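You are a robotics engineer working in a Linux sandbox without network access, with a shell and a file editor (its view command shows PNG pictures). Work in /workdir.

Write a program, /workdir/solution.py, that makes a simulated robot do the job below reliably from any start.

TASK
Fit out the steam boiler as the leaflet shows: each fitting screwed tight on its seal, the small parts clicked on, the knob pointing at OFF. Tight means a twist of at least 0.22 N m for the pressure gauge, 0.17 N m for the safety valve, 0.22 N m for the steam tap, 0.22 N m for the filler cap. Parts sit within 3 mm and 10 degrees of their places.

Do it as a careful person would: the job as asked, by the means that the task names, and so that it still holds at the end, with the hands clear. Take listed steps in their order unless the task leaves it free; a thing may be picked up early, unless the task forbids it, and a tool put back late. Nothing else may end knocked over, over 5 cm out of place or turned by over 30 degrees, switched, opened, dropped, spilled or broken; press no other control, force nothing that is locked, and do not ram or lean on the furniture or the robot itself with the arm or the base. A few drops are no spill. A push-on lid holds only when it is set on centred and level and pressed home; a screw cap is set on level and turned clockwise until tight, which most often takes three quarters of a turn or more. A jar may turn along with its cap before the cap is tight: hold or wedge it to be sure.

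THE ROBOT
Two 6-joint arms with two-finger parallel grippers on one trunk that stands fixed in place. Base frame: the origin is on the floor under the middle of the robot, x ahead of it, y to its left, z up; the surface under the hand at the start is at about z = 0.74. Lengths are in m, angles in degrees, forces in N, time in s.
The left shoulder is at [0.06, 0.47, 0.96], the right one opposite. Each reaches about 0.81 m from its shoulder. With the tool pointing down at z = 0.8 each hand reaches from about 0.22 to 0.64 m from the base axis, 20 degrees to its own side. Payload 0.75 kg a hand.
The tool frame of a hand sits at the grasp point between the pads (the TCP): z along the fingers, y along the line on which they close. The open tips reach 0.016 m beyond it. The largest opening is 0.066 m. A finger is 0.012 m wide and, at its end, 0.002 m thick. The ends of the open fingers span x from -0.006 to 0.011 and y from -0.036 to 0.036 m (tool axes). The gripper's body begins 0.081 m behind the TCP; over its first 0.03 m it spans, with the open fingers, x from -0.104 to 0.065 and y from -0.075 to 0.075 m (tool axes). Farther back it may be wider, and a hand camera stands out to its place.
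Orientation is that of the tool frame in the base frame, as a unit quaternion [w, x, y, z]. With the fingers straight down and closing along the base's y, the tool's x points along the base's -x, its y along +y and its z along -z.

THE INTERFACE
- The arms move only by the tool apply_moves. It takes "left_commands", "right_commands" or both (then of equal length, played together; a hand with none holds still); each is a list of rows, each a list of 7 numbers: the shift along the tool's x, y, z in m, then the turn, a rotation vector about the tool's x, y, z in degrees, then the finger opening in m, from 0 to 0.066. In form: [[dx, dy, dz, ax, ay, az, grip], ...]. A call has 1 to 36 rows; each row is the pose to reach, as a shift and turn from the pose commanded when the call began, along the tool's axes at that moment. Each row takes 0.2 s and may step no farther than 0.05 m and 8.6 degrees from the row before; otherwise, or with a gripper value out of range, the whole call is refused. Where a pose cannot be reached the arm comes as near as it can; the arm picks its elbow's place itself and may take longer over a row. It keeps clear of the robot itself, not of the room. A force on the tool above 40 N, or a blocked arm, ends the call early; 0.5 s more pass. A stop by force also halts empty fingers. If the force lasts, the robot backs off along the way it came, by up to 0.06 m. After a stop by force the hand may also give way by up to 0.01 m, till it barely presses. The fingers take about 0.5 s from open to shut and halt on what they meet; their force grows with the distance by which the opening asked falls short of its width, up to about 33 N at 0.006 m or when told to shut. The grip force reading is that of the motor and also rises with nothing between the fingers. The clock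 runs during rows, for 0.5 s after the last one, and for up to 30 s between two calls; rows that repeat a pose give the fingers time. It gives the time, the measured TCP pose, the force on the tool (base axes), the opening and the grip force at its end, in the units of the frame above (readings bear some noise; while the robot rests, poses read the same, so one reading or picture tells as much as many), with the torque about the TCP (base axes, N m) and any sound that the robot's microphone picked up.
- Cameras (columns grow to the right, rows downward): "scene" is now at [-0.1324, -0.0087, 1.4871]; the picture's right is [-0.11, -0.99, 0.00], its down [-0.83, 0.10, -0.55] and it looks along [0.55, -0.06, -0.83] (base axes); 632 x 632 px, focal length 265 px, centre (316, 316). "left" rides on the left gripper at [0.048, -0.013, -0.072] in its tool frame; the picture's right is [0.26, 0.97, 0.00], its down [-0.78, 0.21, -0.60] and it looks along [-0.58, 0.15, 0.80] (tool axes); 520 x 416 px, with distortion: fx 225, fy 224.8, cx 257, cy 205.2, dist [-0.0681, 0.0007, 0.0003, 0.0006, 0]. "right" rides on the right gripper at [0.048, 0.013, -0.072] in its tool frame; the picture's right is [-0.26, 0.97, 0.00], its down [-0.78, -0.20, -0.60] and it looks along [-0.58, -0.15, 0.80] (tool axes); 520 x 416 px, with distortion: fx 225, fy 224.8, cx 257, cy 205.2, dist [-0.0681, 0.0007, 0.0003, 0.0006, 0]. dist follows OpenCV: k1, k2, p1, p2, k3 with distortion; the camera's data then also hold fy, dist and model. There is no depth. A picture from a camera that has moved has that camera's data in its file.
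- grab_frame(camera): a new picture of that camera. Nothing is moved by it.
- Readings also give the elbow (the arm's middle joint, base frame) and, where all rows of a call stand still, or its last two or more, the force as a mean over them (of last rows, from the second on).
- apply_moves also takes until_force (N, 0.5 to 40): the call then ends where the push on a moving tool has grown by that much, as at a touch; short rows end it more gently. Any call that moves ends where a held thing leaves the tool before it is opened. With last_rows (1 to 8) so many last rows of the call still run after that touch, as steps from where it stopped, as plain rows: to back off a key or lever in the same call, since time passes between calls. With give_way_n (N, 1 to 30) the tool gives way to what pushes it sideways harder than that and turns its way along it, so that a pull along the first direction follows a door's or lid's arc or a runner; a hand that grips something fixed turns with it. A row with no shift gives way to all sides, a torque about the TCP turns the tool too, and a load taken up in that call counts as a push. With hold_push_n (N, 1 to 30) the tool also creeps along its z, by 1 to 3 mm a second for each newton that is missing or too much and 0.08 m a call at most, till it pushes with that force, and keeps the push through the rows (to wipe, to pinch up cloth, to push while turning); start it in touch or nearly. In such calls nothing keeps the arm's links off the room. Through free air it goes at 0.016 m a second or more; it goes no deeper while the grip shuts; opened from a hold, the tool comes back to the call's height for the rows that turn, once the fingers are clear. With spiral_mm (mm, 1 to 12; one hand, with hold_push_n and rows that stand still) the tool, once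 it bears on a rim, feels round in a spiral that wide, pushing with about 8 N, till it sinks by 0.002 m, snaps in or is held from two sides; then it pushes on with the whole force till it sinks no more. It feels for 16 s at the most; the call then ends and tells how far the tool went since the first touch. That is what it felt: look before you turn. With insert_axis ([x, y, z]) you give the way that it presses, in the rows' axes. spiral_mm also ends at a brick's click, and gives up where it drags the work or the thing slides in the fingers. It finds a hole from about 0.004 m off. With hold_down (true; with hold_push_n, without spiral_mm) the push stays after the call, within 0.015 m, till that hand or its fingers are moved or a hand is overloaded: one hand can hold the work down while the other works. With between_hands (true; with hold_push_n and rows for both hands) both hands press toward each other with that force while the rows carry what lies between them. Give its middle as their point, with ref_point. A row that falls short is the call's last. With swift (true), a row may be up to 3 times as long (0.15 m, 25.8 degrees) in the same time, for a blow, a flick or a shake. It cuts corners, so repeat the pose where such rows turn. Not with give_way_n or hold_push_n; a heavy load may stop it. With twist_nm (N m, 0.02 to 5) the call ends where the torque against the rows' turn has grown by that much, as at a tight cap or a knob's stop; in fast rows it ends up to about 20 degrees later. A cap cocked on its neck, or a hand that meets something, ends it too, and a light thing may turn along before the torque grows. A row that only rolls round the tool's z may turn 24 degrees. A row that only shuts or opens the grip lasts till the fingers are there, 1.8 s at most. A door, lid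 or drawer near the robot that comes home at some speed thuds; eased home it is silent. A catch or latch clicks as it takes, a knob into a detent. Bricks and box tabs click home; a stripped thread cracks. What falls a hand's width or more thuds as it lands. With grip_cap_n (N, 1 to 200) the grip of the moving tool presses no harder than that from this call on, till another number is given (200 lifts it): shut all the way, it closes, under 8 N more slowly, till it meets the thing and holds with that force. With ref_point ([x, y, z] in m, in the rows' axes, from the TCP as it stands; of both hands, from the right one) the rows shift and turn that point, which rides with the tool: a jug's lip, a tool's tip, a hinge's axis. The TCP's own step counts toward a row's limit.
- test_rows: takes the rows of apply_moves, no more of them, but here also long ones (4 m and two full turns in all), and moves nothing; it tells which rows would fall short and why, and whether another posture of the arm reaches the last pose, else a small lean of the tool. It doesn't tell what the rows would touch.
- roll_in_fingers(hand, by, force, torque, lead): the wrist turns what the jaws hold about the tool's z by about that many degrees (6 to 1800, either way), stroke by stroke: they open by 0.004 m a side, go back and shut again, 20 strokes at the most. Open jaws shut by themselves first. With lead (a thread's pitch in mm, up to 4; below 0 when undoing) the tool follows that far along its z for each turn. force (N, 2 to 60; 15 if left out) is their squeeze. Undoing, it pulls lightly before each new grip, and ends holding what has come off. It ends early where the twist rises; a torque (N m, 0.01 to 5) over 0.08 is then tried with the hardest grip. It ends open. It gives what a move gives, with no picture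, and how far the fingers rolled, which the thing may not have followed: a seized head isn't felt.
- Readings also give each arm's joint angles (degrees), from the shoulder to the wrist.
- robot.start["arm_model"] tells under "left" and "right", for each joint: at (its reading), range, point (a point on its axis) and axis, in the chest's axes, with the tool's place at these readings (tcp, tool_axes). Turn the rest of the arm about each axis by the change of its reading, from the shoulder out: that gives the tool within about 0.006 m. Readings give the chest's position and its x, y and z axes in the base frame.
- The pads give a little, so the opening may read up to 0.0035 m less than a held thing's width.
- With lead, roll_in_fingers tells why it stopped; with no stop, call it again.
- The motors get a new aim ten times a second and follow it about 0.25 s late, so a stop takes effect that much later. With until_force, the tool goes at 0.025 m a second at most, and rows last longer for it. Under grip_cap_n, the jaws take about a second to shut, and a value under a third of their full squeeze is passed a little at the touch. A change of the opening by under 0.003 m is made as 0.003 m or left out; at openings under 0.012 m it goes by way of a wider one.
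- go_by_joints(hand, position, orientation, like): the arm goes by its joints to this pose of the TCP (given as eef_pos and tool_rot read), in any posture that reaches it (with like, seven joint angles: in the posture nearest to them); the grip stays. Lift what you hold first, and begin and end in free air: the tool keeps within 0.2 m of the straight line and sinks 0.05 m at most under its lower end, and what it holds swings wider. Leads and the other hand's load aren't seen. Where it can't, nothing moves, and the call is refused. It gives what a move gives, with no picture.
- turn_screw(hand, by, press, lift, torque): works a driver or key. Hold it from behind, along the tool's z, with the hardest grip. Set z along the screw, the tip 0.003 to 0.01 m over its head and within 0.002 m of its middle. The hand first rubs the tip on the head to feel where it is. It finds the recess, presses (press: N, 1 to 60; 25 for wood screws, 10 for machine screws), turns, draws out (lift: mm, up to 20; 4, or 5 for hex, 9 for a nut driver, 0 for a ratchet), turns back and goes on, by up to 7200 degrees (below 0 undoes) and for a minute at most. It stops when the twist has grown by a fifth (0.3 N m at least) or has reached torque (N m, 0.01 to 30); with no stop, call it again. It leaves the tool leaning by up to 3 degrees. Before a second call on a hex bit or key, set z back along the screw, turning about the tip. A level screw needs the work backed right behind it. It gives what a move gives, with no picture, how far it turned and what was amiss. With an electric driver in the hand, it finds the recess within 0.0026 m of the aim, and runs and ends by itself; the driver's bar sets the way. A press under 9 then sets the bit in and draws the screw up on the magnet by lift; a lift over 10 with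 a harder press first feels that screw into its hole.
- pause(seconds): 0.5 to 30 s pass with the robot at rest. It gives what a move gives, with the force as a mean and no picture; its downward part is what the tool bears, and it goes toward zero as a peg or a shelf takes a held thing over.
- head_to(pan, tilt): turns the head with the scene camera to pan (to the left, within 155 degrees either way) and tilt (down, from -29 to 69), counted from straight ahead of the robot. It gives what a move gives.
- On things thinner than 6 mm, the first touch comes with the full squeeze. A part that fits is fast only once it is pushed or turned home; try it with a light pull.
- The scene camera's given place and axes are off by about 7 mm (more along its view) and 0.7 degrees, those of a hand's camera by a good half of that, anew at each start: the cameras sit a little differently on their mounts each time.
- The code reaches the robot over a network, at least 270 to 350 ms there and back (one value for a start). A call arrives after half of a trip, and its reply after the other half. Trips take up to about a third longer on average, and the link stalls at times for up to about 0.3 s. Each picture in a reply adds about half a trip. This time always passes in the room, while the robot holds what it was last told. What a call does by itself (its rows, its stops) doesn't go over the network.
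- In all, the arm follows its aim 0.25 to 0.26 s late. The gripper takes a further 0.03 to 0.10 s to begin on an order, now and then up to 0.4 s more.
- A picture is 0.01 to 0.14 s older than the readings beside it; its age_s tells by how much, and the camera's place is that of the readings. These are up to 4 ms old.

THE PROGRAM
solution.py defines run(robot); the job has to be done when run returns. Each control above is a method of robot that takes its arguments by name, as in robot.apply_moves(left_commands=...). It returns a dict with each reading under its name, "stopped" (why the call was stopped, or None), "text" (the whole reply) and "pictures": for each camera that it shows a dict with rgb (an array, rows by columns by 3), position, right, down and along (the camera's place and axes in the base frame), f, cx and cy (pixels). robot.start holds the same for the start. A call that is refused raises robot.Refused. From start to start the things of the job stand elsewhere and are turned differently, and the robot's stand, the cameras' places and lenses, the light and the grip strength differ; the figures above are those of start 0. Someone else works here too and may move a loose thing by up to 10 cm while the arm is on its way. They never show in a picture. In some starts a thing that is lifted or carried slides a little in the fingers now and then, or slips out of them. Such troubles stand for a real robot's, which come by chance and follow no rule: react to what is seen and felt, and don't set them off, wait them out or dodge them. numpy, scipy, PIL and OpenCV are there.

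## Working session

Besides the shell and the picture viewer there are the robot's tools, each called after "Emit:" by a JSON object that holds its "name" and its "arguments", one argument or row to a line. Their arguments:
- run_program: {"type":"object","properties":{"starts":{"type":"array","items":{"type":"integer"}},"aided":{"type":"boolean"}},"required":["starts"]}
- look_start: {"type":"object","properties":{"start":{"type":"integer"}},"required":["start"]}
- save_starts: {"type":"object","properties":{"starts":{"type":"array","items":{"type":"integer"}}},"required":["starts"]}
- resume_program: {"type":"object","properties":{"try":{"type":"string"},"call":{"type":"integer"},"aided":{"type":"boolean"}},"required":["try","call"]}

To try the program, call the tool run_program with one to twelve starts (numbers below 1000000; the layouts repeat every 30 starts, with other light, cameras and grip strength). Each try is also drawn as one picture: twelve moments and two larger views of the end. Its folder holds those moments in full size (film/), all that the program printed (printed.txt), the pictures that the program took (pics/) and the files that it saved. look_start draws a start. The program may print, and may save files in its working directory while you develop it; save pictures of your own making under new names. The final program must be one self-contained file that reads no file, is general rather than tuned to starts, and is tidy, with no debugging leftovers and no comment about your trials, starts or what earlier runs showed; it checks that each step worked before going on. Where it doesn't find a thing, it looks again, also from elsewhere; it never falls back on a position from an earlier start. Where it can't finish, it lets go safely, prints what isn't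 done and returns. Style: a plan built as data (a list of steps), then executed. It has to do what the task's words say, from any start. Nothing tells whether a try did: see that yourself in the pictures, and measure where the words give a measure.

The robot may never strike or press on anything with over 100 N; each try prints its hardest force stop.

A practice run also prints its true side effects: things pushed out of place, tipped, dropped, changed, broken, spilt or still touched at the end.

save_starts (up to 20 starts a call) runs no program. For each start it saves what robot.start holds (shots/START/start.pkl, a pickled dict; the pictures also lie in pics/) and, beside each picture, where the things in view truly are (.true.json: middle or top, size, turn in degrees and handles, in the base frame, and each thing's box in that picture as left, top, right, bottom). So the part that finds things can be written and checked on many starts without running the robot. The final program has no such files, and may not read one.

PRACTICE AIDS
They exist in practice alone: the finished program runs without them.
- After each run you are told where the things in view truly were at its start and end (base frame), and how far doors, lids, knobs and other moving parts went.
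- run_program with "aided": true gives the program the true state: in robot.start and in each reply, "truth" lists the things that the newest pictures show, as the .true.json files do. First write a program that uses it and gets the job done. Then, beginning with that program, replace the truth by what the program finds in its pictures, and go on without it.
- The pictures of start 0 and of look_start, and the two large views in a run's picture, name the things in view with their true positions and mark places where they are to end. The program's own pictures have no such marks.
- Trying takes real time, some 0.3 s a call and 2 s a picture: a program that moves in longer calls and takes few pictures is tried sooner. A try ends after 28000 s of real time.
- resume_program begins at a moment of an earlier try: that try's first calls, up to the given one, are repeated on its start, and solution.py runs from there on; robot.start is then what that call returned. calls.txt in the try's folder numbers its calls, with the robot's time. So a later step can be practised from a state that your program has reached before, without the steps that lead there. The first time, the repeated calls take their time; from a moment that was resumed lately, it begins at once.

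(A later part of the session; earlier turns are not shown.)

```bash
cd /workdir && cat src/e_vision.py src/f_things.py
```

```text
# ---------------------------------------------------------------------------- fitting shapes to pictures

TONES = np.array([(1 / 3, 1 / 3, 1 / 3), (1, -1, 0), (0.5, 0.5, -1)])


def material_maps(rgb):
    """For each material, how much each pixel looks like it, from 0 to 255."""
    r, g, b = cv2.split(cv2.GaussianBlur(rgb.astype(np.float32) / 255, (0, 0), 0.7))
    high, low = np.maximum(np.maximum(r, g), b), np.minimum(np.minimum(r, g), b)
    scale = high + 0.06
    red = ramp((r - g - np.maximum(g - b, 0)) / scale, 0.18, 0.36)
    yellow = (g - b) / (g + 0.03)
    gleam = ramp(g / scale, 0.82, 0.88) * ramp(yellow, 0.08, 0.18) * ramp(r, 0.8, 0.95)
    brass = np.maximum(ramp(yellow, 0.41, 0.55) * (r > 0.9 * g) * (r < 2.2 * g), gleam)
    colourless = ramp((high - low + 0.5 * (r - b)) / scale, 0.42, 0.24)
    brown = ramp((r - b) / scale, 0.15, 0.3) * (1 - red) * (1 - brass) * (r > g)
    level = np.quantile(r[brown > 0.9], 0.5) if (brown > 0.9).any() else 0.5
    level = np.clip(level, 0.38, 0.62)
    grey = colourless * ramp(high, 0.13, 0.24)
    dark = np.maximum(ramp(high, 0.27, 0.17), ramp(high / cv2.blur(scale, (15, 15)), 0.72, 0.52))
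    black = np.maximum(colourless * ramp(high, 0.75, 0.45), 0.8 * dark * (1 - brass) * (1 - red))
    maps = {RED: red, GREEN: ramp((g - np.maximum(r, b)) / scale, 0.05, 0.22), BLUE: ramp((b - r) / scale, 0.25, 0.45),
            BRASS: brass, STEEL: grey, GREY: grey, BLACK: black,
            WHITE: colourless * ramp(low, 0.5, 0.72), WOOD: brown * ramp(r / level, 1.25, 1.5), VAGUE: 0 * r, HOLE: 0 * r,
            NOTHING: brown * (1 - black)}
    return np.array([(maps[material] * 255).astype(np.uint8) for material in range(NOTHING + 1)])


class View:
    """One picture and the lens that took it."""

    def __init__(self, picture):
        self.rgb = np.ascontiguousarray(picture['rgb'], np.uint8)
        self.size = np.array(self.rgb.shape[1::-1])
        self.focal = np.array([picture['f'], picture.get('fy', picture['f'])])
        self.middle = np.array([picture['cx'], picture['cy']])
        self.distortion = picture.get('dist', np.zeros(5))
        self.maps = material_maps(self.rgb)

    def project(self, points):
        x, y = np.moveaxis(points[..., :2] / np.maximum(points[..., 2:], 1e-3), -1, 0)
        k1, k2, p1, p2 = self.distortion[:4]
        square = np.minimum(x * x + y * y, 3.6)
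        radial = 1 + square * (k1 + k2 * square)
        return np.stack([x * radial + 2 * p1 * x * y + p2 * (square + 2 * x * x),
                         y * radial + 2 * p2 * x * y + p1 * (square + 2 * y * y)], -1) * self.focal + self.middle

    def rays(self, pixels):
        rays = np.c_[(pixels - self.middle) / self.focal, np.ones(len(pixels))]
        for _ in range(8):
            rays[:, :2] += (pixels - self.project(rays)) / self.focal
        return unit(rays)

    def contains(self, pixels, border=4):
        return ((pixels > border) & (pixels < self.size - 1 - border)).all(-1)

    def cells(self, pixels, cell=1):
        """Row and column indices of the cells that hold these pixels."""
        index = ((np.clip(pixels, 0, self.size - 1) + 0.5) / cell).astype(int)
        return index[..., 1], index[..., 0]

    def likeness(self, materials, pixels):
        return self.maps[(materials, *self.cells(pixels))] / 255


class Backdrop:
    """What the known bodies hide in a view, and which colours they account for."""
    CELL = 4

    def __init__(self, view, bodies):
        columns, rows = -(-view.size // self.CELL)
        pixels = (np.mgrid[:rows, :columns][::-1].reshape(2, -1).T + 0.5) * self.CELL - 0.5
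        distance, material = (a.reshape(rows, columns) for a in cast(bodies, view.rays(pixels)))
        self.view, self.distance = view, distance
        colourless = (STEEL, GREY, BLACK, WHITE)
        self.fresh = np.array([cv2.erode((~np.isin(material, colourless if kind in colourless else kind))
                                         .astype(np.uint8), np.ones((3, 3))) for kind in range(NOTHING + 1)])

    def evidence(self, points, materials):
        """For points in the camera's frame: whether each would show, and whether its material shows there."""
        pixels = self.view.project(points)
        cells = self.view.cells(pixels, self.CELL)
        shows = self.view.contains(pixels) & (self.distance[cells] > norm(points, axis=-1) * 0.95 - 0.004)
        return shows * self.fresh[(materials, *cells)], self.view.likeness(materials, pixels)

    def overlap(self, shape, poses):
        """How well the shape, at each pose, covers pixels of its own colours: 1 at best, 0 where unseen."""
        points, normals, materials = shape.skin
        points = apply(poses, points)
        facing = np.maximum(-(normals @ np.swapaxes(poses[:, :3, :3], 1, 2) * unit(points)).sum(-1), 0)
        shows, likeness = self.evidence(points, materials)
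        return (facing * shows * (likeness - 0.35) / 0.65).sum(1) / (facing.sum(1) + 1e-9)


def search(score, covariance, seeds=None, rounds=8):
    """The parameters that score best near any of the seeds, bred from the best so far in ever smaller steps."""
    rng = np.random.default_rng(0)
    root = np.linalg.cholesky(covariance)
    seeds = np.zeros((1, len(root))) if seeds is None else seeds
    kept = np.c_[np.zeros(seeds.shape), seeds, score(seeds)]
    for i in range(rounds):
        young = np.resize(kept, (max(160, 3 * len(kept)), kept.shape[1]))
        z, seed = np.split(young[:, :-1], 2, axis=1)
        z += rng.normal(size=z.shape) * (rng.random(z.shape) < 0.6) * 1.2 * 0.7 ** i
        young[:, -1] = score(seed + z @ root.T) - 0.006 * (z ** 2).sum(1)
        kept = np.vstack([kept, young])
        kept = kept[np.argsort(-kept[:, -1])[:max(4, 32 >> i // 2)]]
    z, seed = np.split(kept[0, :-1], 2)
    return seed + root @ z, kept[0, -1]


class Outline:
    """The open outline of a shape in a view, and the picture's edges that lie nearest to it."""

    def __init__(self, view, shape, T, others, reach):
        eye = -T[:3, 3] @ T[:3, :3]
        edges = [solid.outline(eye) for solid in shape.solids]
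        inner = np.repeat([solid.material for solid in shape.solids], [len(edge[0]) for edge in edges])
        start, end, outward = (np.vstack(column) for column in zip(*edges))
        start, end, outward = apply(T, start), apply(T, end), outward @ T[:3, :3].T
        lengths = norm(np.cross(unit(start), unit(end)), axis=1) * view.focal[0]
        marks = np.arange(1.0, lengths.sum(), max(2.5, lengths.sum() / 700))
        i = np.searchsorted(np.cumsum(lengths), marks)
        points = end[i] + ((np.cumsum(lengths)[i] - marks) / lengths[i])[:, None] * (start - end)[i]
        framed = view.contains(view.project(points)) & (points[:, 2] > 0.55 * norm(points[:, :2], axis=1))
        points, i = points[framed], i[framed]
        side = unit(np.cross(points, (end - start)[i]))
        side *= np.sign((side * outward[i]).sum(1) + 1e-12)[:, None] / view.focal[0]
        rays = np.vstack([unit(unit(points) + k * side) for k in (-1.5, 0.3, 1.5)])
        distance, material = (a.reshape(3, -1) for a in cast([(shape, T)] + others, rays))
        depth = norm(points, axis=1)
        open_ = (material[0] == inner[i]) & (material[2] != inner[i]) & (material[1] == material[2]) \
            & (distance[1] > depth - 0.0015) & (distance[2] > depth - 0.006)
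        self.points, self.count = points[open_], open_.sum()
        if self.count:
            self.match(view, unit(end - start)[i][open_], side[open_], inner[i][open_], material[2][open_], reach)

    def match(self, view, tangent, side, inner, outer, reach):
        pixels = view.project(self.points)
        along = unit(view.project(self.points + 1e-4 * tangent) - pixels)
        across = along[:, ::-1] * [1, -1]
        across *= np.sign(((view.project(self.points + 0.02 * side) - pixels) * across).sum(1))[:, None]
        steps = np.arange(-reach - 2, reach + 2.01, 0.5)
        line = pixels[:, None] + steps[:, None] * across[:, None]
        tones = sum(cv2.remap(view.rgb, (line + k * along[:, None]).astype(np.float32), None, cv2.INTER_CUBIC,
                              borderMode=cv2.BORDER_REPLICATE) / 765 for k in (-0.8, 0, 0.8)) @ TONES.T
        slope = norm(tones[:, 2:] - tones[:, :-2], axis=2)
        before, here, after = slope[:, 2:-4], slope[:, 3:-3], slope[:, 4:-2]
        fall = [maps[:, :-8] - maps[:, 8:] for maps in (view.likeness(m[:, None], line) for m in (inner, outer))]
        contrast = np.clip(np.maximum(fall[0], 0.5 * (fall[0] - fall[1])), 0, 1)
        merit = here / (here + 0.08) * (0.4 + 0.6 * contrast) * np.exp(-0.5 * (steps[4:-4] / (0.8 * reach)) ** 2)
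        merit *= (here >= before) & (here > after)
        best = np.arange(self.count), merit.argmax(1)
        a, b, c = before[best], here[best], after[best]
        self.offset = steps[4:-4][best[1]] + 0.25 * np.clip((a - c) / (a - 2 * b + c - 1e-9), -2, 2)
        self.weight = (merit[best] > 0) * b ** 2 / (b ** 2 + 0.04 ** 2) * (0.4 + 0.6 * contrast[best])
        moves = [np.broadcast_to(axis, self.points.shape) for axis in np.eye(3)]
        moves += [np.radians(np.cross(axis, self.points)) for axis in np.eye(3)]
        self.rates = np.stack([((view.project(self.points + 1e-6 * move) - pixels) * across).sum(1) * 1e6
                               for move in moves], 1)

    @property
    def support(self):
        """How many points of the outline lie on an edge of the right colours."""
        return (self.weight * np.exp(-(self.offset / 1.2) ** 2)).sum() if self.count else 0.0


VIEW_DOUBT = np.diag([0.15 * MM] * 3 + [0.07] * 3) ** 2


def fit(targets, covariance, x=None, reaches=(6, 5, 4, 3, 2, 2)):
    """Moves parameters till outlines lie on edges. A target is (view, shape, place, other bodies), where
    place(x) is the shape's pose in that view. Returns the parameters, their covariance and the outlines."""
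    prior = np.linalg.inv(covariance)
    x = np.zeros(len(prior)) if x is None else x
    probe = np.sqrt(np.diag(covariance)) * 1e-3
    for reach in reaches:
        outlines, terms = [], []
        for view, shape, place, others in targets:
            poses = place(np.vstack([x, x + np.diag(probe)]))
            outlines.append(Outline(view, shape, poses[0], others, reach))
            if outlines[-1].count > 5:
                moves = poses[1:] @ inverse(poses[0])
                terms.append((outlines[-1], np.c_[moves[:, :3, 3], turn_of(moves[:, :3, :3])].T / probe))
        twists = [np.zeros(6) for _ in terms]
        for width in (0.8, 0.5, 0.35, 0.3):
            information, pull, sums = prior.copy(), -prior @ x, []
            for (outline, chain), twist in zip(terms, twists):
                weight = outline.weight / (1 + ((outline.rates @ twist - outline.offset) / (width * reach)) ** 2) ** 2
                H, g = outline.rates.T @ (weight[:, None] * outline.rates), outline.rates.T @ (weight * outline.offset)
                soften = np.linalg.inv(np.eye(6) + H @ VIEW_DOUBT)
                sums.append((soften @ H, soften @ g))
                information += chain.T @ sums[-1][0] @ chain
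                pull += chain.T @ sums[-1][1]
            step = np.linalg.solve(information, pull)
            twists = [chain @ step + VIEW_DOUBT @ (g - H @ chain @ step) for (_, chain), (H, g) in zip(terms, sums)]
        x = x + step
    return x, np.linalg.inv(information), outlines


def agreement(outlines):
    """The share of the outlines that the pictures bear out."""
    return sum(outline.support for outline in outlines) / (sum(outline.count for outline in outlines) + 10)


def vary(T, centre, x):
    """T turned about its own z by x[6], then nudged by x[:6] about a centre given in its own frame."""
    return nudge(T, x[..., :6], apply(T, centre)) @ rot('z', x[..., 6])


# ---------------------------------------------------------------------------- the things of the job
# Sizes are in mm. A part's frame lies at its lower end, z along its axis; the boiler's on its top face.

BOILER_HEIGHT = 0.100
STUDS = {'GAUGE': (100, 13.6, 4.8, 2.2), 'SAFETY': (0, 15.15, 6.45, 3.75), 'STEAM': (-100, 16.85, 8.2, 5.4)}
SITES = {'WATER': (-36, 100), 'OUTLET': (-36, -105), 'red post': (-10, 30), 'green post': (-56, 30),
         'knob pin': (-39, -35), **{name: (56, stud[0]) for name, stud in STUDS.items()}}


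def boiler_marks():
    solids = []
    for y, hexagon, radius, bore in STUDS.values():
        solids += [drum(BRASS, hexagon, 0, 4.6, at=(56, y), sides=6), drum(BRASS, radius, 4.6, 22.8, 0.65, at=(56, y)),
                   drum(HOLE, bore, 22.8, 22.85, at=(56, y), sides=14)]
    for site, colour, disc, radius in (('red post', RED, 11.9, 4.7), ('green post', GREEN, 13.4, 6.3)):
        solids += [drum(colour, disc, 0, 0.3, at=SITES[site]), drum(WHITE, radius, 0.3, 8.6, 0.65, at=SITES[site])]
    water, outlet = {'at': SITES['WATER'], 'sides': 32}, {'at': SITES['OUTLET']}
    return solids + [drum(BRASS, 25.9, 0, 4.6, **water), drum(BRASS, 19.25, 4.6, 30.8, 0.65, **water),
                     drum(BLACK, 14.15, 30.8, 30.85, **water), drum(STEEL, 2.85, 0, 11.8, 0.65, at=SITES['knob pin']),
                     drum(STEEL, 10.9, 0, 20, **outlet), drum(HOLE, 5.05, 20, 20.05, **outlet)]


BOILER_BOX = loft(GREY, ((-88, 98), (-145.6, 145.6), -86), ((-88, 98), (-145.6, 145.6), -3.4),
                  ((-84.6, 94.6), (-142.2, 142.2), 0))
BOILER_CASE = Shape(BOILER_BOX)
BOILER_MARKS = Shape(*boiler_marks())
BOILER = Shape(BOILER_BOX, *BOILER_MARKS.solids)
BOILER_FOOT = Shape(block(BLACK, (-91, 101), (-149, 149), (-100, -74)), block(GREY, (-7, 17), (-172, 172), (-100, -94)))
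BOILER_BULKS = [slab((-90, 100), (-148, 148), (-100, 0)), slab((-7, 17), (-172, 172), (-100, -93)),
                post(26, 0, 4.6, SITES['WATER']), post(19.3, 0, 31, SITES['WATER']), post(11, 0, 20, SITES['OUTLET']),
                post(4.7, 0, 8.6, SITES['red post']), post(6.3, 0, 8.6, SITES['green post']),
                post(2.9, 0, 12, SITES['knob pin'])]
for y_, hexagon_, radius_, _ in STUDS.values():
    BOILER_BULKS += [post(hexagon_, 0, 4.6, (56, y_)), post(radius_, 0, 23, (56, y_))]

LEAFLET = Shape(block(WHITE, (0, 3), (-210, 210), (0, 306)).moved(rot('y', 30)))
LEAFLET_BULK = slab((-4, 40), (-220, 220), (0, 315)).moved(rot('y', 30))
TABLE_TOP = slab((-212, 400), (-650, 650), (-200, 100))
OFF_TABLE = Shape(block(GREY, (-3000, -212), (-3000, 3000), (-110, -100)),
                  *(block(GREY, (-212, 3000), (650 * s, 3000 * s), (-110, -100)) for s in (1, -1)))
ROOM_BULKS = [slab((-300, 190), (-900, 900), (700, 850))] + [post(100, 740, 1020, (60, y)) for y in (-470, 470)]

FINGER = [Shape(loft(BLACK, ((-26.4, 23.35), (7.13 * s, 32.9 * s), -55), ((-0.65, 9.17), (0, 1.93 * s), 16)))
          for s in (1, -1)]
KNUCKLE = [Shape(drum(BLACK, 13, 7.5 * s, 31 * s, sides=16, frame=shift(0.0166, 0, -0.0511) @ rot('x', -90)),
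                 block(BLACK, (-25, 28), (7.5 * s, 32 * s), (-85, -55))) for s in (1, -1)]


AZIMUTHS = np.arange(0, 360, 15)
LEANS = np.arange(-135, 136, 7.5)
HALF_TIP = 4.9


class Hold:
    """A way to put the fingertips on a thing: how low on its axis they come, how wide it is between them, how
    far past the axis they reach, the step between the azimuths at which they fit, and how far beside the axis
    they meet. With no depth, their lowest corners stand on the thing. A loose hold wedges it with no squeeze."""

    def __init__(self, low, width, depth=5.5, step=15, aside=0, most_lean=135, loose=False):
        self.low, self.width, self.loose = low * MM, width * MM, loose
        self.middle = np.array([0, 0, max(low + 4, 2)]) * MM
        sine, cosine = np.sin(np.radians(LEANS)), np.cos(np.radians(LEANS))
        dip = depth * np.abs(cosine) + HALF_TIP * np.abs(sine) * (depth > 0)
        self.points = TIP + np.c_[HALF_TIP * np.sign(LEANS) * (depth == 0), 0 * sine, 0 * sine - depth] * MM
        self.tools = shift(z=(low + dip[:, None]) * MM) @ rot('z', AZIMUTHS) @ shift(y=aside * MM) \
            @ (rot('y', 180 - LEANS) @ shift(*-self.points.T))[:, None]
        self.fits = (np.abs(LEANS[:, None]) <= most_lean) & (AZIMUTHS % step == 0)
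        self.any_spin = step == 15

    def opening(self, play):
        return min(WIDE, self.width + 2 * play)


class Thing:
    """Something on the table: how it looks, the room it takes, and how a hand may take it."""

    def __init__(self, name, colour, solids, bulks, tilts=(0,), period=0, holds=(), squeeze=22):
        self.name, self.colour, self.shape, self.bulks, self.holds = name, colour, Shape(*solids), bulks, holds
        self.tilts = tilts            # of its axis, in the poses in which it can rest; the usual one first
        self.period = period          # its look repeats after this turn about its axis; 0 if it is round
        self.squeeze = squeeze        # N, with which it is carried
        self.whole = self.shape       # what it looks like with all that it carries at the start
        self.middle = UP * self.shape.skin[0][self.shape.skin[2] == colour, 2].mean()
        self.height = self.shape.corners[:, 2].max()
        self.haunts = []              # poses in which it is looked for first
        self.T, self.fitted, self.misses = None, False, 0
        if name not in PEG_SEATS:
            for hold in holds:
                gaps = clearance(shift(z=2) @ hold.tools, hand_balls(hold.opening(0.002)),
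                                 [bulk.moved(shift(z=2)) for bulk in bulks])
                hold.fits &= gaps.reshape(hold.fits.shape) > 0

    @property
    def centre(self):
        return apply(self.T, self.middle)

    def resting(self, tilt, x, y, floor):
        """Its pose when it rests at that tilt with its middle over x, y."""
        T = rot('y', tilt) @ pose(-self.middle)
        return shift(x, y, floor - apply(T, self.shape.corners)[:, 2].min()) @ T


def seal(name, colour, inner, outer, cradle=None):
    """A firm ring is pinched from outside. A soft one is cradled off its peg, and else taken by its wall."""
    chord = np.sqrt(inner ** 2 - HALF_TIP ** 2)
    holds = [Hold(0.4, 2 * outer, most_lean=55)] if cradle is None else \
        [Hold(-10.5, cradle, 12, most_lean=30, loose=True),
         Hold(0.6, outer - chord, aside=(outer + chord) / 2, most_lean=55)]
    return Thing(name, colour, ring(colour, inner, outer, 4), [post(outer, 0, 4)], holds=holds, squeeze=20)


def lens(name, colour, radius):
    return Thing(name, colour, [drum(colour, radius, 0, 17, 0.8)], [post(radius, 0, 17)], (0, 90, 180),
                 holds=[Hold(6, 2 * radius)])


SEAL_PEGS = {'black seal': ((-35, -35), 18.2), 'green seal': ((35, -35), 7.7), 'blue seal': ((35, 40), 4.0),
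             'red seal': ((-35, 40), 5.7)}
PEG_SEATS = {name: shift(x * MM, y * MM, 0.022) for name, ((x, y), _) in SEAL_PEGS.items()}
FITTING_PEGS = [((40, 38), 18), ((-39, 39), 7.5), ((-39, -45), 4.5), ((40, -45), 6)]
SPOUT = shift(z=0.03) @ rot('y', 90)


def make_things():
    """Everything that lies about, in the order in which it is best looked for."""
    board = block(WOOD, (-80, 80), (-80, 80), (0, 10))
    pegs = [solid for at, radius in SEAL_PEGS.values()
            for solid in (drum(WOOD, radius + 3.7, 10, 22, at=at), drum(WOOD, radius, 22, 27.6, at=at))]
    lobes = [drum(RED, 6.4, 0, 16, at=rot('z', a)[:2, 0] * 13.6, sides=14) for a in range(0, 360, 60)]
    things = [
        Thing('seal board', WOOD, [board] + pegs, [slab((-80, 80), (-80, 80), (0, 10))]
              + [bulk for at, radius in SEAL_PEGS.values()
                 for bulk in (post(radius + 3.7, 10, 22, at), post(radius, 22, 27.6, at))], period=360),
        Thing('fitting board', WOOD, [board] + [drum(VAGUE, radius, 10, 20, at=at) for at, radius in FITTING_PEGS],
              [slab((-80, 80), (-80, 80), (0, 10))] + [post(radius, 10, 20, at) for at, radius in FITTING_PEGS],
              period=360),
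        Thing('stopper stand', WOOD, [drum(WOOD, 22, 0, 20), drum(HOLE, 5, 20, 20.05)], [post(22, 0, 20)]),
        seal('black seal', BLACK, 19.8, 25.8, 49.3), seal('green seal', GREEN, 9.05, 15.05, 27.3),
        seal('red seal', RED, 7.25, 13.35), seal('blue seal', BLUE, 5.55, 11.75),
        Thing('filler cap', BLACK, [drum(BLACK, 24.6, 0, 46, 0.8, sides=32)], [post(25, 0, 46)], (0, 90, 180),
              holds=[Hold(30, 49.6, 7)]),
        Thing('pressure gauge', WHITE,
              [drum(BRASS, 11.5, 0, 22, sides=6, phase=30), drum(BRASS, 8.5, 22, 27.5),
               drum(VAGUE, 24.75, 27.5, 45, 1.6, sides=32), drum(WHITE, 22.4, 45, 45.05, sides=32)],
              [post(11.5, 0, 27.5), post(24.8, 27.5, 45)], (0, 65, 180), 60, [Hold(31, 49.5)]),
        Thing('strainer', STEEL,
              [drum(STEEL, 12.5, 0, 22), drum(STEEL, 18, 22, 24, sides=32), block(STEEL, (-7, 7), (-2.5, 2.5), (24, 38))],
              [post(12.5, 0, 22), post(18, 22, 24), slab((-7, 7), (-2.5, 2.5), (24, 38))], (0, 80), 180,
              [Hold(27.5, 5, 4.5, 180)]),
        Thing('red handwheel', RED, [drum(RED, 20, 0, 16, sides=6)] + lobes, [post(19, 0, 16)], (0, 90, 180), 60,
              [Hold(4, 35.2, step=60)]),
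        Thing('safety valve', BRASS,
              [drum(BRASS, 13, 0, 18, sides=6, phase=30), drum(BRASS, 10.45, 18, 30.1),
               lathe(BRASS, [(12.5, 30.1), (12.5, 53.8), (6.3, 57)]), drum(RED, 3, 57, 62, sides=14),
               drum(RED, 6.55, 62, 66), drum(HOLE, 6.8, -0.05, 0)],
              [post(12.7, 0, 54), post(6.6, 54, 66)], (89, 0), 60, [Hold(40, 25), Hold(31, 25)]),
        Thing('steam tap', BRASS,
              [drum(BRASS, 14.75, 0, 18, sides=6, phase=30), drum(BRASS, 12.15, 18, 45.9, 0.65),
               drum(STEEL, 2.8, 45.9, 57.5, 0.7, sides=14), drum(HOLE, 8.4, -0.05, 0),
               lathe(BRASS, [(5.1, 10), (5.2, 20), (4, 25.8)], sides=14, frame=SPOUT)],
              [post(14.5, 0, 18), post(12.2, 18, 46), post(3, 46, 58), post(5.5, 0, 26).moved(SPOUT)], (95, 0), 360,
              [Hold(37.5, 24.3)]),
        Thing('heat knob', BLACK,
              [drum(BLACK, 16.4, 0, 20, 0.9), block(WHITE, (0.8, 15.1), (-2.15, 2.15), (20, 20.1))],
              [post(16.4, 0, 20)], (0, 90, 180), 360, [Hold(7, 32.8)]),
        Thing('blue stopper', BLUE, [lathe(STEEL, [(3.2, 0), (4.2, 1), (4.2, 16.2)]), drum(BLUE, 10, 16.2, 36, 0.7)],
              [post(4.2, 0, 16), post(10, 16, 36)], (91, 180), holds=[Hold(23, 20)]),
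        lens('green lens', GREEN, 10), lens('red lens', RED, 8.5)]
    things = {thing.name: thing for thing in things}
    things['seal board'].whole = Shape(board, *pegs, *(solid.moved(seat) for name, seat in PEG_SEATS.items()
                                                       for solid in things[name].shape.solids))
    return things
```

```bash
cd /workdir && cat src/g_world.py
```

```text
# ---------------------------------------------------------------------------- what is known of the scene

# The unknowns of the calibration, with their usual sizes: for each arm its joint offsets, its camera's
# mount and its footing; then the height and tilt of the robot's stand, and the boiler's shift and turn.
ARM_DOUBT = [1.0, 0.6, 0.6, 3.0, 2.0, 3.5] + [3.5 * MM] * 3 + [0.35] * 3 + [1.5 * MM] * 3 + [0.15] * 2
DOUBT = np.diag(ARM_DOUBT * 2 + [2 * MM, 0.3, 0.3, 0.012, 0.012, 1.2]) ** 2
OWN = {'left': slice(0, 17), 'right': slice(17, 34)}
CELL = 0.004
LIKELY, SURE = 0.38, 0.72
GRID = np.stack(np.meshgrid(np.arange(0.235, 0.83, CELL), np.arange(-0.66, 0.66, CELL), indexing='ij'), -1)


def from_above(side, point, tilt=0.0, azimuth=0.0, roll=0.0):
    """A tool pose pointing down at a point, leaning outward from the shoulder or by an azimuth from that."""
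    outward = heading(np.asarray(point) - SHOULDER[side])
    return shift(*np.moveaxis(point, -1, 0)) @ rot('z', outward + azimuth) @ rot('y', 180 - tilt) @ rot('z', roll)


class World:
    """The arms' true joint angles, the boiler's place and the things' places, all worked out from pictures."""

    def __init__(self, robot):
        self.robot = robot
        self.arms = {side: Arm(robot, side) for side in SIDES}
        self.things = make_things()
        self.views, self.rng = [], np.random.default_rng(0)
        self.errors, self.doubt = np.zeros(len(DOUBT)), DOUBT
        self.first_views = {}
        self.boiler_guess = self.leaflet = None

    # The calibration

    def mount(self, side, errors):
        return nudge(nominal_mount(side), errors[..., OWN[side]][..., 6:12])

    def stand(self, side, errors):
        zero = 0 * errors[..., :1]
        footing = nudge(np.eye(4), np.concatenate([errors[..., OWN[side]][..., 12:], zero], -1), SHOULDER[side])
        whole = np.concatenate([zero, zero, errors[..., 34:37], zero], -1)
        return nudge(np.eye(4), whole, np.array([0.45, 0, TABLE])) @ footing

    def camera(self, view, errors=None):
        errors = self.errors if errors is None else errors
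        tool = forward(view.side, view.read + errors[..., OWN[view.side]][..., :6])
        return self.stand(view.side, errors) @ tool @ self.mount(view.side, errors)

    def boiler_at(self, errors):
        return shift(errors[..., 37], errors[..., 38]) @ self.boiler_guess @ rot('z', errors[..., 39])

    @property
    def boiler(self):
        return self.boiler_at(self.errors)

    def adopt(self, errors, doubt):
        self.errors, self.doubt = errors, doubt
        for side, arm in self.arms.items():
            arm.offset, arm.mount, arm.stand = errors[OWN[side]][:6], self.mount(side, errors), self.stand(side, errors)

    def calibrate(self, targets, search_with=(), least=0.25):
        """Updates the calibration from (view, shape, place, others), if the pictures bear the fit out."""
        targets = [(view, shape, lambda x, place=place: place(self.errors + x), others)
                   for view, shape, place, others in targets]
        start, reaches = None, (3, 2, 2)
        if search_with:
            backdrops = [Backdrop(view, others) for view, _, _, others in targets]
            seeds = self.rng.multivariate_normal(0 * self.errors, 0.6 * self.doubt, 500)
            start, _ = search(lambda x: np.mean([backdrop.overlap(shape, target[2](x)) for backdrop, target, shapes
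                                                 in zip(backdrops, targets, search_with) for shape in shapes], 0),
                              0.3 * self.doubt, seeds, rounds=10)
            reaches = (9, 7, 5, 4, 3, 2, 2)
        x, doubt, outlines = fit(targets, self.doubt, start, reaches)
        trusted = bool(agreement(outlines) > least and sum(outline.support for outline in outlines) > 40)
        if trusted:
            self.adopt(self.errors + x, doubt)
        return trusted

    def finger_targets(self, view):
        return [(view, finger, lambda errors, s=s: inverse(self.mount(view.side, errors)) @ shift(y=s * view.width / 2),
                 self.hand_bodies(view)[2:]) for finger, s in zip(FINGER, (1, -1))]

    def boiler_target(self, view):
        others = [body for body in self.bodies(view) if body[0] is not BOILER]
        return view, BOILER, lambda errors: inverse(self.camera(view, errors)) @ self.boiler_at(errors), others

    def calibrate_mount(self, view):
        """Fits the camera's mount to the open fingers in its picture."""
        self.first_views[view.side] = view
        found = self.calibrate(self.finger_targets(view), [[finger] for finger in FINGER])
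        clear = np.isinf(Backdrop(view, self.hand_bodies(view)).distance)
        view.past_fingers = cv2.erode(clear.astype(np.uint8), np.ones((7, 7))) > 0
        return found

    def calibrate_on_boiler(self, view, searching=False):
        view.shows_boiler = self.calibrate([self.boiler_target(view)], [[BOILER, BOILER_MARKS]] * searching)
        return view.shows_boiler

    def calibrate_afresh(self, views):
        """Solves for the whole calibration from all these views at once."""
        targets = [self.boiler_target(view) for view in views if view.shows_boiler]
        targets += [target for view in views for target in self.finger_targets(view)]
        errors, doubt, _ = fit(targets, DOUBT, self.errors, (4, 3, 2, 2))
        self.adopt(errors, doubt)

    def find_fixtures(self, picture):
        """A first place for the boiler, and the leaflet's, from a picture of the head camera."""
        view = View(picture)
        back = inverse(pose(picture['position'], np.array([picture['right'], picture['down'], picture['along']]).T))
        backdrop = Backdrop(view, [])

        def place(x, height):
            return shift(x[..., 0], x[..., 1], height + x[..., 2]) @ rot('z', x[..., 3])

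        def locate(shapes, xs, ys, height, turn_doubt):
            seeds = np.array([(x, y, 0, 0) for x in xs for y in ys])
            doubt = np.diag([0.008, 0.008, 0.005, turn_doubt]) ** 2
            x, score = search(lambda x: np.mean([backdrop.overlap(shape, back @ place(x, height))
                                                 for shape in shapes], 0), doubt, seeds)
            x += fit([(view, shapes[0], lambda dx: back @ place(x + dx, height), [])], doubt)[0]
            return place(x * [1, 1, 0, 1], height), score

        across = np.arange(-0.2, 0.21, 0.012)
        boiler, score = locate([BOILER, BOILER_MARKS], np.arange(0.36, 0.61, 0.012), across, TABLE + BOILER_HEIGHT, 1)
        self.boiler_guess = pose(boiler[:3, 3])
        self.leaflet = locate([LEAFLET], np.arange(0.64, 0.79, 0.02), across[::2], TABLE, 4)[0]
        return score > 0.25

    # What stands where

    def placed(self, without=()):
        held = [arm.held for arm in self.arms.values()]
        return [thing for thing in self.things.values()
                if thing.T is not None and thing not in without and thing not in held]

    def bulks(self, without=()):
        bulks = ROOM_BULKS + [LEAFLET_BULK.moved(self.leaflet)] + [bulk.moved(self.boiler) for bulk in BOILER_BULKS]
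        return bulks + [bulk.moved(thing.T) for thing in self.placed(without) for bulk in thing.bulks]

    def hand_bodies(self, view):
        back = inverse(self.arms[view.side].mount)
        return [(shape, back @ shift(y=s * view.width / 2)) for pair in (FINGER, KNUCKLE)
                for shape, s in zip(pair, (1, -1))]

    def bodies(self, view, without=()):
        """All known bodies in the frame of a view's camera."""
        back = inverse(self.camera(view))
        bodies = self.hand_bodies(view) + [(BOILER, back @ self.boiler), (BOILER_FOOT, back @ self.boiler),
                                           (LEAFLET, back @ self.leaflet), (OFF_TABLE, back @ self.boiler)]
        if view.held is not None and view.held not in without:
            bodies.append((view.held.shape, inverse(self.arms[view.side].mount) @ view.in_hand))
        return bodies + [(thing.shape, back @ thing.T) for thing in self.placed(without)]

    def floor(self, xy):
        """The height of what a thing would rest on at these places."""
        supports = [bulk.moved(self.boiler) for bulk in BOILER_BULKS]
        supports += [bulk.moved(thing.T) for thing in self.placed() if thing.colour == WOOD for bulk in thing.bulks]
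        height = np.full(xy.shape[:-1], TABLE)
        for bulk in supports:
            inside = bulk.distance(np.concatenate([xy, np.full(height.shape + (1,), bulk.T[2, 3])], -1)) < 0
            height = np.maximum(height, inside * (bulk.T[2, 3] + bulk.half[2]))
        return height

    # Looking

    def view_of(self, arm, picture):
        view = View(picture)
        view.side, view.read, view.width = arm.side, arm.read, arm.width
        view.held, view.in_hand = arm.held, arm.in_hand
        self.views = self.views[-29:] + [view]
        return view

    def look(self, arm):
        return self.view_of(arm, self.robot.grab_frame(camera=arm.side)['pictures'][arm.side])

    def sharpness(self, side, camera, points, distance):
        """From 0 to 1, how well a hand's camera at that pose shows each point, past its open fingers."""
        view = self.first_views[side]
        local = apply(inverse(camera), points)
        pixels, far = view.project(local), norm(local, axis=1)
        shows = view.contains(pixels, 20) & (local[:, 2] > 0.6 * far) & view.past_fingers[view.cells(pixels, 4)]
        rays = unit(points - camera[:3, 3])
        for solid, T in ((BOILER_BOX, self.boiler), (LEAFLET.solids[0], self.leaflet)):
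            shows &= solid.hit(apply(inverse(T), camera[:3, 3]), rays @ T[:3, :3]) > far
        return shows * np.minimum(1, (distance / far) ** 2) * ramp(-rays[:, 2], 0.2, 0.65)

    def coverage(self, views, points, distance):
        return sum(self.sharpness(view.side, self.camera(view), points, distance) for view in views)

    def vantage(self, arm, points, worth, distance, bulks, unlike=()):
        """How much of what is worth seeing an empty hand's camera can show, and from which joint angles;
        postures like those of the given views count less."""
        count, uniform = 2000, self.rng.uniform
        back = uniform(0.7, 1.25, count) * distance - 0.075
        tools = from_above(arm.side, points[self.rng.choice(len(points), count, p=worth / worth.sum())],
                           uniform(0, 55, count), uniform(-130, 130, count), uniform(-180, 180, count)) \
            @ shift(uniform(-0.05, 0.4, count) * back - 0.01, 0, -back)
        q = arm.joints_for(tools)
        usable = np.flatnonzero((slack(q) > 2) & (tools[:, 1, 3] * SIGN[arm.side] > -0.15))[:250]
        if len(usable):
            usable = usable[clearance(tools[usable], hand_balls(WIDE), bulks) > 0.022][:110]
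        gains = np.array([worth @ self.sharpness(arm.side, tools[i] @ arm.mount, points, distance) for i in usable])
        gains /= 1 + np.abs(q[usable] - arm.q).max(1) / 700
        for view in unlike:
            gains *= ramp(norm((q[usable] - view.read) * [2, 1.5, 1.5, 1, 1, 0.7], axis=1), 10, 130)
        return (gains.max(), q[usable[gains.argmax()]]) if len(gains) else (0.0, None)

    # Finding things

    def refine(self, thing, T, views, doubt, shape=None, reaches=(6, 5, 4, 3, 2, 2)):
        """The pose near T at which the thing's outline lies on the pictures' edges, and how well it does."""
        shape, centre = shape or thing.shape, thing.middle
        scenes = [(view, inverse(self.camera(view)), self.bodies(view, [thing])) for view in views]
        x, _, outlines = fit([(view, shape, lambda x, back=back: back @ vary(T, centre, x), others)
                              for view, back, others in scenes], np.diag(doubt) ** 2, reaches=reaches)
        return vary(T, centre, x), outlines

    def best_spin(self, thing, T, views, shape):
        """T turned about its axis to where a spout, a mark or a corner shows."""
        spins = [T @ rot('z', angle) for angle in np.arange(0, thing.period, 90 if thing.colour == WOOD else 20)]
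        scenes = [(view, inverse(self.camera(view)), self.bodies(view, [thing])) for view in views]
        return max(spins or [T], key=lambda spin: sum(Outline(view, shape, back @ spin, others, 3).support
                                                      for view, back, others in scenes))

    def uneven(self, thing, T):
        under = apply(T, thing.middle)[:2] + thing.shape.radius * np.vstack([(0, 0), rot('z', AZIMUTHS)[:, :2, 0]])
        on_peg = thing.name in PEG_SEATS and abs(T[2, 3] - TABLE - PEG_SEATS[thing.name][2, 3]) < 0.006
        return thing.colour != WOOD and not on_peg and np.ptp(self.floor(under)) > 0.003

    def rest_doubt(self, thing, T, spread, swing):
        """How far a resting thing may be from T, in the order of vary(); on level ground its tilt is known."""
        uneven, lying = self.uneven(thing, T), abs(T[2, 2]) < 0.8
        tipping = 4 if uneven else 2 if lying else 0.3
        return np.array([spread, spread, (4 if uneven else 2) * MM, tipping, tipping, swing if lying else 0.1, 10])

    def grounded(self, thing, T, rest):
        """T at the height of a resting pose, unless the ground there is uneven."""
        return T if self.uneven(thing, T) else above(T, apply(rest, thing.middle)[2] - apply(T, thing.middle)[2])

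    def sightings(self, thing, backdrops):
        """The places where most views show a patch of the thing's colour."""
        height = thing.resting(thing.tilts[0], 0, 0, 0)
        height = apply(height, thing.shape.skin[0][thing.shape.skin[2] == thing.colour])[:, 2].mean()
        points = np.dstack([GRID, self.floor(GRID) + height])
        seen = weight = 0
        for backdrop in backdrops:
            local = apply(inverse(self.camera(backdrop.view)), points)
            shows, likeness = backdrop.evidence(local, thing.colour)
            shows = shows / (norm(local, axis=-1) ** 2 + 0.05) * 0.1
            seen, weight = seen + shows * likeness, weight + shows
        size = 0.4 * thing.shape.radius / CELL
        near, wide = (cv2.GaussianBlur(seen / (weight + 0.15), (0, 0), size * k) for k in (1, 2.5))
        response = near - 0.7 * wide
        peaks = (response == cv2.dilate(response, np.ones((2 * int(2 * size) + 3,) * 2))) & (response > 0.06)
        return GRID[peaks][np.argsort(-response[peaks])[:4]]

    def try_at(self, thing, T, backdrops):
        """The merit of the best pose for the thing resting about as at T, and that pose."""
        shape, tilt = thing.whole, angle_between(T[:3, 2], UP)
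        probes = apply(T, shape.centre) + 0.6 * shape.radius * np.vstack([np.eye(3), -np.eye(3)[:2]])
        shown = [self.coverage([backdrop.view], probes, 0.1).mean() for backdrop in backdrops]
        backdrops = [backdrops[i] for i in np.argsort(shown)[::-1][:3] if shown[i] > 0.15 * max(shown)]
        if not backdrops:
            return 0.0, None
        views, lying = [backdrop.view for backdrop in backdrops], 20 < tilt < 160
        backs = [inverse(self.camera(view)) for view in views]

        def overlap(poses):
            return np.mean([backdrop.overlap(shape, back @ poses) for backdrop, back in zip(backdrops, backs)], 0)

        yaws, spins = range(0, 360 if lying else 1, 20), range(0, thing.period or 1, 90 if lying else 15)
        seeds = np.array([(0, 0, 0, 0, 0, yaw, spin) for yaw in yaws for spin in spins], float)
        doubt = self.rest_doubt(thing, T, 0.002 + 0.12 * shape.radius, 12)
        x, score = search(lambda x: overlap(vary(T, thing.middle, x)), np.diag(doubt) ** 2, seeds)
        best = (0.0, None)
        for flip in (0, 180)[:1 + lying]:
            if score > 0.1 and best[0] < SURE:
                found, _ = self.refine(thing, vary(T, thing.middle, x + flip * np.eye(7)[5]), views, doubt, shape, (6, 4))
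                found = self.best_spin(thing, found, views, shape)
                found, outlines = self.refine(thing, found, views, doubt, shape, (4, 3, 2))
                merit = agreement(outlines) + 0.3 * overlap(found[None])[0] - 0.05 * (abs(tilt - thing.tilts[0]) > 20)
                best = max(best, (merit, self.grounded(thing, found, T)), key=lambda claim: claim[0])
        return best

    def claim(self, thing, backdrops):
        """The merit of the thing's likeliest pose in these views, and that pose."""
        places, board = self.sightings(thing, backdrops), self.things['seal board']
        starts = thing.haunts + [thing.resting(tilt, *xy, self.floor(xy)) for tilt in thing.tilts for xy in places]
        if thing.name in PEG_SEATS and board.T is not None:
            starts.insert(0, board.T @ PEG_SEATS[thing.name])
        best = (0.0, None)
        for T in starts:
            if best[0] < SURE:
                best = max(best, self.try_at(thing, T, backdrops), key=lambda found: found[0])
        return best

    def identify(self, views):
        """Places the things that are not yet placed: the wooden ones in turn, then whichever shows best."""
        missing = [thing for thing in self.things.values() if thing.T is None]
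        for group in [[t] for t in missing if t.colour == WOOD] + [[t for t in missing if t.colour != WOOD]]:
            claims = {}
            while group:
                if len(claims) < len(group):
                    backdrops = [Backdrop(view, self.bodies(view)) for view in views]
                    claims.update({thing: self.claim(thing, backdrops) for thing in group if thing not in claims})
                winner = max(group, key=lambda thing: claims[thing][0])
                if claims[winner][0] < LIKELY:
                    break
                winner.T = claims.pop(winner)[1]
                group.remove(winner)
                claims = {thing: (merit, T) for thing, (merit, T) in claims.items() if T is None or norm(
                    apply(T, thing.middle) - winner.centre) > 0.7 * (thing.shape.radius + winner.shape.radius)}

    def review(self, views):
        """Places anew whatever these views show not to be where it was, and what is missing."""
        gone = {}
        for thing in self.placed():
            if not thing.fitted and self.coverage(views, thing.centre[None], 0.2)[0] > 0.9:
                backdrops = [Backdrop(view, self.bodies(view, [thing])) for view in views]
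                if self.try_at(thing, thing.T, backdrops)[0] < LIKELY:
                    gone[thing], thing.T = thing.T, None
        self.identify(views)
        for thing, T in gone.items():
            thing.T = T if thing.T is None else thing.T
```

```bash
cd /workdir && cat src/h_moves.py src/i_grasps.py
```

```text
# ---------------------------------------------------------------------------- getting about and looking round

TABLE_CLUTTER = slab((230, 900), (-700, 700), (740, 815))
BOILER_CLUTTER = slab((-90, 100), (-148, 148), (0, 45))
SURVEY_POINTS = GRID[::7, ::7].reshape(-1, 2)


class Mover(World):
    """Moves one arm at a time, while the other waits aside."""

    def rest_posture(self, side):
        return solve(side, from_above(side, [0.30, 0.42 * SIGN[side], 1.06]))

    def balls(self, arm):
        balls = hand_balls(max(arm.grip, arm.width))
        if arm.held is None:
            return balls
        points = np.vstack([bulk.moved(arm.in_hand).surface() for bulk in arm.held.bulks])
        return np.vstack([balls, np.c_[points, np.full(len(points), 0.002)]])

    def go(self, arm, q, bulks=None):
        """Takes an arm to these joint angles by a free way."""
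        for other in self.arms.values():
            if other is not arm and np.abs(other.q - self.rest_posture(other.side))[:3].max() > 12:
                self.travel(other, self.rest_posture(other.side), bulks)
        self.travel(arm, q, bulks)

    def travel(self, arm, q, bulks):
        bulks = self.bulks() if bulks is None else bulks
        if not arm.in_step:
            arm.jump(arm.q)
        for margin in (0.028, 0.015, 0.006):
            path = route(arm, arm.q, q, self.balls(arm), bulks, margin)
            if path is not None:
                break
        else:
            raise Trouble(f'no free way for the {arm.side} arm')
        arm.insist(arm.follow(path[1:], pace=0.9 if margin > 0.02 and not arm.cradling else 0.5))

    def sweep(self, arm, points, worth, views, distance, most, bulks):
        """Takes pictures of those points that the views so far show least, while that pays."""
        arm.grip = WIDE
        for _ in range(most if worth.any() else 0):
            wanted = worth * 0.3 ** self.coverage(views, points, distance)
            gain, q = self.vantage(arm, points, wanted, distance, bulks)
            if gain < 0.02 * worth.sum():
                return
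            self.go(arm, q, bulks)
            views.append(self.look(arm))
            self.calibrate_on_boiler(views[-1])

    def field(self, side):
        """Points just over the table and the boiler, and how far each is this arm's to look at."""
        points = np.c_[SURVEY_POINTS, self.floor(SURVEY_POINTS) + 0.015]
        open_ = (norm(points - SHOULDER[side], axis=1) < 0.8) & (LEAFLET_BULK.moved(self.leaflet).distance(points) > 0.02)
        return points, open_ * ramp(points[:, 1] * SIGN[side], -0.08, 0.02) * ramp(np.abs(points[:, 1]), 0.7, 0.55)

    def survey(self):
        """Calibrates both arms on the boiler and finds what lies on the table."""
        views = [self.view_of(arm, self.robot.start['pictures'][side]) for side, arm in self.arms.items()]
        for view in views:
            self.calibrate_mount(view)
        for side, arm in self.arms.items():
            arm.jump(self.rest_posture(side))
        if not self.find_fixtures(self.robot.grab_frame(camera='scene')['pictures']['scene']):
            raise Trouble('the boiler is not in sight')
        for view in views:
            self.calibrate_on_boiler(view, searching=True)
        for side, arm in self.arms.items():
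            own = [view for view in views if view.side == side and view.shows_boiler]
            for distance in (0.3, 0.24, 0.22, 0.2, 0.2, 0.24, 0.24):
                if len(own) < 5:
                    marks, bulks = apply(self.boiler, BOILER_MARKS.centres), self.bulks() + [TABLE_CLUTTER]
                    self.go(arm, self.vantage(arm, marks + 0.005 * UP, np.ones(len(marks)), distance, bulks, own)[1], bulks)
                    views.append(self.look(arm))
                    own += [views[-1]] * self.calibrate_on_boiler(views[-1], searching=len(own) < 4)
            if len(own) < 4:
                raise Trouble(f'the {side} camera cannot make out the boiler')
            points, worth = self.field(side)
            self.sweep(arm, points, worth * (points[:, 2] < 0.8), views, 0.3, 7, bulks)
        self.calibrate_afresh(views)
        self.identify(views)
        for arm in list(self.arms.values())[::-1] * 2:
            if any(thing.T is None for thing in self.things.values()):
                points, worth = self.field(arm.side)
                self.sweep(arm, points, worth * (points[:, 2] < 0.8), views, 0.2, 4, self.bulks() + [TABLE_CLUTTER])
                self.identify(views)

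    def find(self, thing, places):
        """Looks for a thing in new pictures: round the places where it may be, then farther and farther off."""
        bulks, views = self.bulks() + [TABLE_CLUTTER, BOILER_CLUTTER.moved(self.boiler)], []
        thing.T = None
        arms = sorted(self.arms.values(), key=lambda arm: norm(places[-1] - SHOULDER[arm.side]))
        for radius, distance, most in ((0.06, 0.19, 3), (0.15, 0.22, 3), (0.3, 0.26, 4), (2, 0.26, 7), (2, 0.2, 8)):
            for arm in arms:
                points, worth = self.field(arm.side)
                off, count = norm(points[:, None, :2] - np.array(places)[:, :2], axis=2).min(1), len(views)
                self.sweep(arm, points, worth * (off < radius), views, distance, most, bulks)
                if len(views) > count:
                    self.review(views)
                if thing.T is not None:
                    return True
        return False


# ---------------------------------------------------------------------------- choosing how to take a thing

HOVER = 0.04
REGRASP_COST = 2.0
Grasp = namedtuple('Grasp', 'arm hold tool point index')


def awkwardness(arm, tools, width, bulks, lifts=(0, 0.015, HOVER)):
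    """The cost of coming straight down to each tool pose; infinite where there is no reach or no room."""
    cost = (angle_between(tools[:, :3, 2], -UP) / 60) ** 2
    cost[cost > 1.4] = np.inf
    spare, room = np.full(len(tools), 99.0), np.full(len(tools), 1.0)
    q = arm.joints_for(tools)
    cost += ramp(q[:, 2], 70, 40) ** 2 + ramp(q[:, 4], 35, 15) ** 2
    for lift in lifts:
        open_ = np.isfinite(cost)
        spare[open_] = np.minimum(spare[open_], slack(arm.joints_for(above(tools[open_], lift))))
        cost[spare < 0] = np.inf
    for lift in lifts:
        open_ = np.isfinite(cost)
        if open_.any():
            room[open_] = np.minimum(room[open_], clearance(above(tools[open_], lift), hand_balls(width), bulks))
        cost[room < 1.5 * MM] = np.inf
    return cost + ramp(spare, 16, 0) ** 2 + 2 * ramp(room, 9 * MM, 0) ** 2


class Planner(Mover):
    """Chooses the arm, the grasp and any stop on the table by which a thing gets to its place."""

    def grasp_costs(self, holds, T, bulks, play=0.005, dropping=False):
        """The cost of each grasp on a thing at pose T, by arm, hold, lean and azimuth."""
        costs = np.full((2, len(holds), len(LEANS), len(AZIMUTHS)), np.inf, np.float32)
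        for i, arm in enumerate(self.arms.values()):
            for j, hold in enumerate(holds):
                tools = above(T, max(0, MM - hold.low) * dropping) @ hold.tools[hold.fits.any(1)]
                costs[i, j, hold.fits.any(1)] = awkwardness(arm, tools.reshape(-1, 4, 4), hold.opening(play),
                                                            bulks).reshape(tools.shape[:2]) + 0.3 * j
        return costs

    def grasp_at(self, holds, index):
        side, kind, lean, azimuth = index
        hold = holds[kind]
        return Grasp(self.arms[SIDES[side]], hold, hold.tools[lean, azimuth], hold.points[lean], tuple(index))

    def best_grasp(self, hold, T, bulks, play):
        costs = self.grasp_costs([hold], T, bulks, play)
        if np.isinf(costs.min()):
            raise Trouble('there is no room for a hand')
        return self.grasp_at([hold], np.unravel_index(costs.argmin(), costs.shape))

    def by_spin(self, thing, T, spins, bulks, dropping=False):
        """The poses that T gives at these steps of spin, and what each grasp costs there."""
        costs = self.grasp_costs(thing.holds, T, bulks, 0.004, dropping)
        return [(T @ rot('z', AZIMUTHS[k]), np.roll(costs, -k, -1)) for k in spins]

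    def free_spots(self, thing, bulks):
        """Free places on the table: one between the arms and one in front of each."""
        points = np.c_[GRID[8::3, ::3].reshape(-1, 2), np.full(GRID[8::3, ::3].size // 2, TABLE + 0.01)]
        inland = -TABLE_TOP.moved(self.boiler).distance(points) - 0.015
        room = np.min([inland] + [bulk.distance(points) for bulk in bulks], 0) - thing.shape.radius
        crowding = np.where(room > 0.006, 0.08 * ramp(room, 0.05, 0), np.inf)
        far = [norm(points - SHOULDER[side], axis=1) for side in SIDES]
        wishes = [np.maximum(*far)] + [norm(points[:, :2] - (0.42, 0.33 * SIGN[side]), axis=1) / 3 for side in SIDES]
        return [points[np.argmin(wish + crowding), :2] for wish in wishes]

    def stops(self, thing, bulks, dropping):
        """The poses in which the thing could be set down on its way, with the grasps' costs."""
        every, found = range(len(AZIMUTHS)), []
        for x, y in self.free_spots(thing, bulks):
            for tilt in thing.tilts:
                T = thing.resting(tilt, 0, 0, TABLE)
                if tilt == 0:
                    found += self.by_spin(thing, shift(x, y) @ T, every, bulks, dropping)
                elif tilt < 160 and thing.period != 360:
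                    for yaw in range(0, 360, 30):
                        found += self.by_spin(thing, shift(x, y) @ rot('z', yaw) @ T, every, bulks)
                elif tilt < 160 and abs(angle_between(thing.T[:3, 2], UP) - tilt) < 15:
                    T = T @ rot('z', heading(T[2, :2]) - heading(thing.T[2, :2]))
                    for yaw in range(0, 360, 30):
                        found += self.by_spin(thing, shift(x, y) @ rot('z', yaw) @ T, [0], bulks)
        return found

    def taking_costs(self, thing, bulks):
        fits = np.array([hold.fits for hold in thing.holds])
        return np.where(fits, self.grasp_costs(thing.holds, thing.T, bulks), np.inf)

    def plan_transfer(self, thing, goals, bulks):
        """The first carry of the cheapest way to one of the goals: its cost, the grasp, the pose to set the
        thing at, and whether that is a goal."""
        taking = self.taking_costs(thing, bulks)
        own = np.where([hold.fits for hold in thing.holds], 0, np.inf).astype(np.float32)
        places, onward = goals, 2 * np.array([cost for _, cost in goals]) + own
        if (taking + onward).min() > REGRASP_COST + 1:
            stops = self.stops(thing, bulks, False)
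            places, retaking = goals + stops, np.array([cost for _, cost in stops]) + own
            setting = np.array([cost for _, cost in self.stops(thing, bulks, True)]) + own \
                if thing.name in PEG_SEATS else retaking
            for _ in range(2):
                rest = (retaking + onward.min(0)).min((1, 2, 3, 4), keepdims=True)
                onward = np.vstack([onward[:len(goals)], setting + rest + REGRASP_COST])
        total = taking + onward
        place, *index = np.unravel_index(total.argmin(), total.shape)
        return total.min(), self.grasp_at(thing.holds, index), places[place][0], place < len(goals)
```

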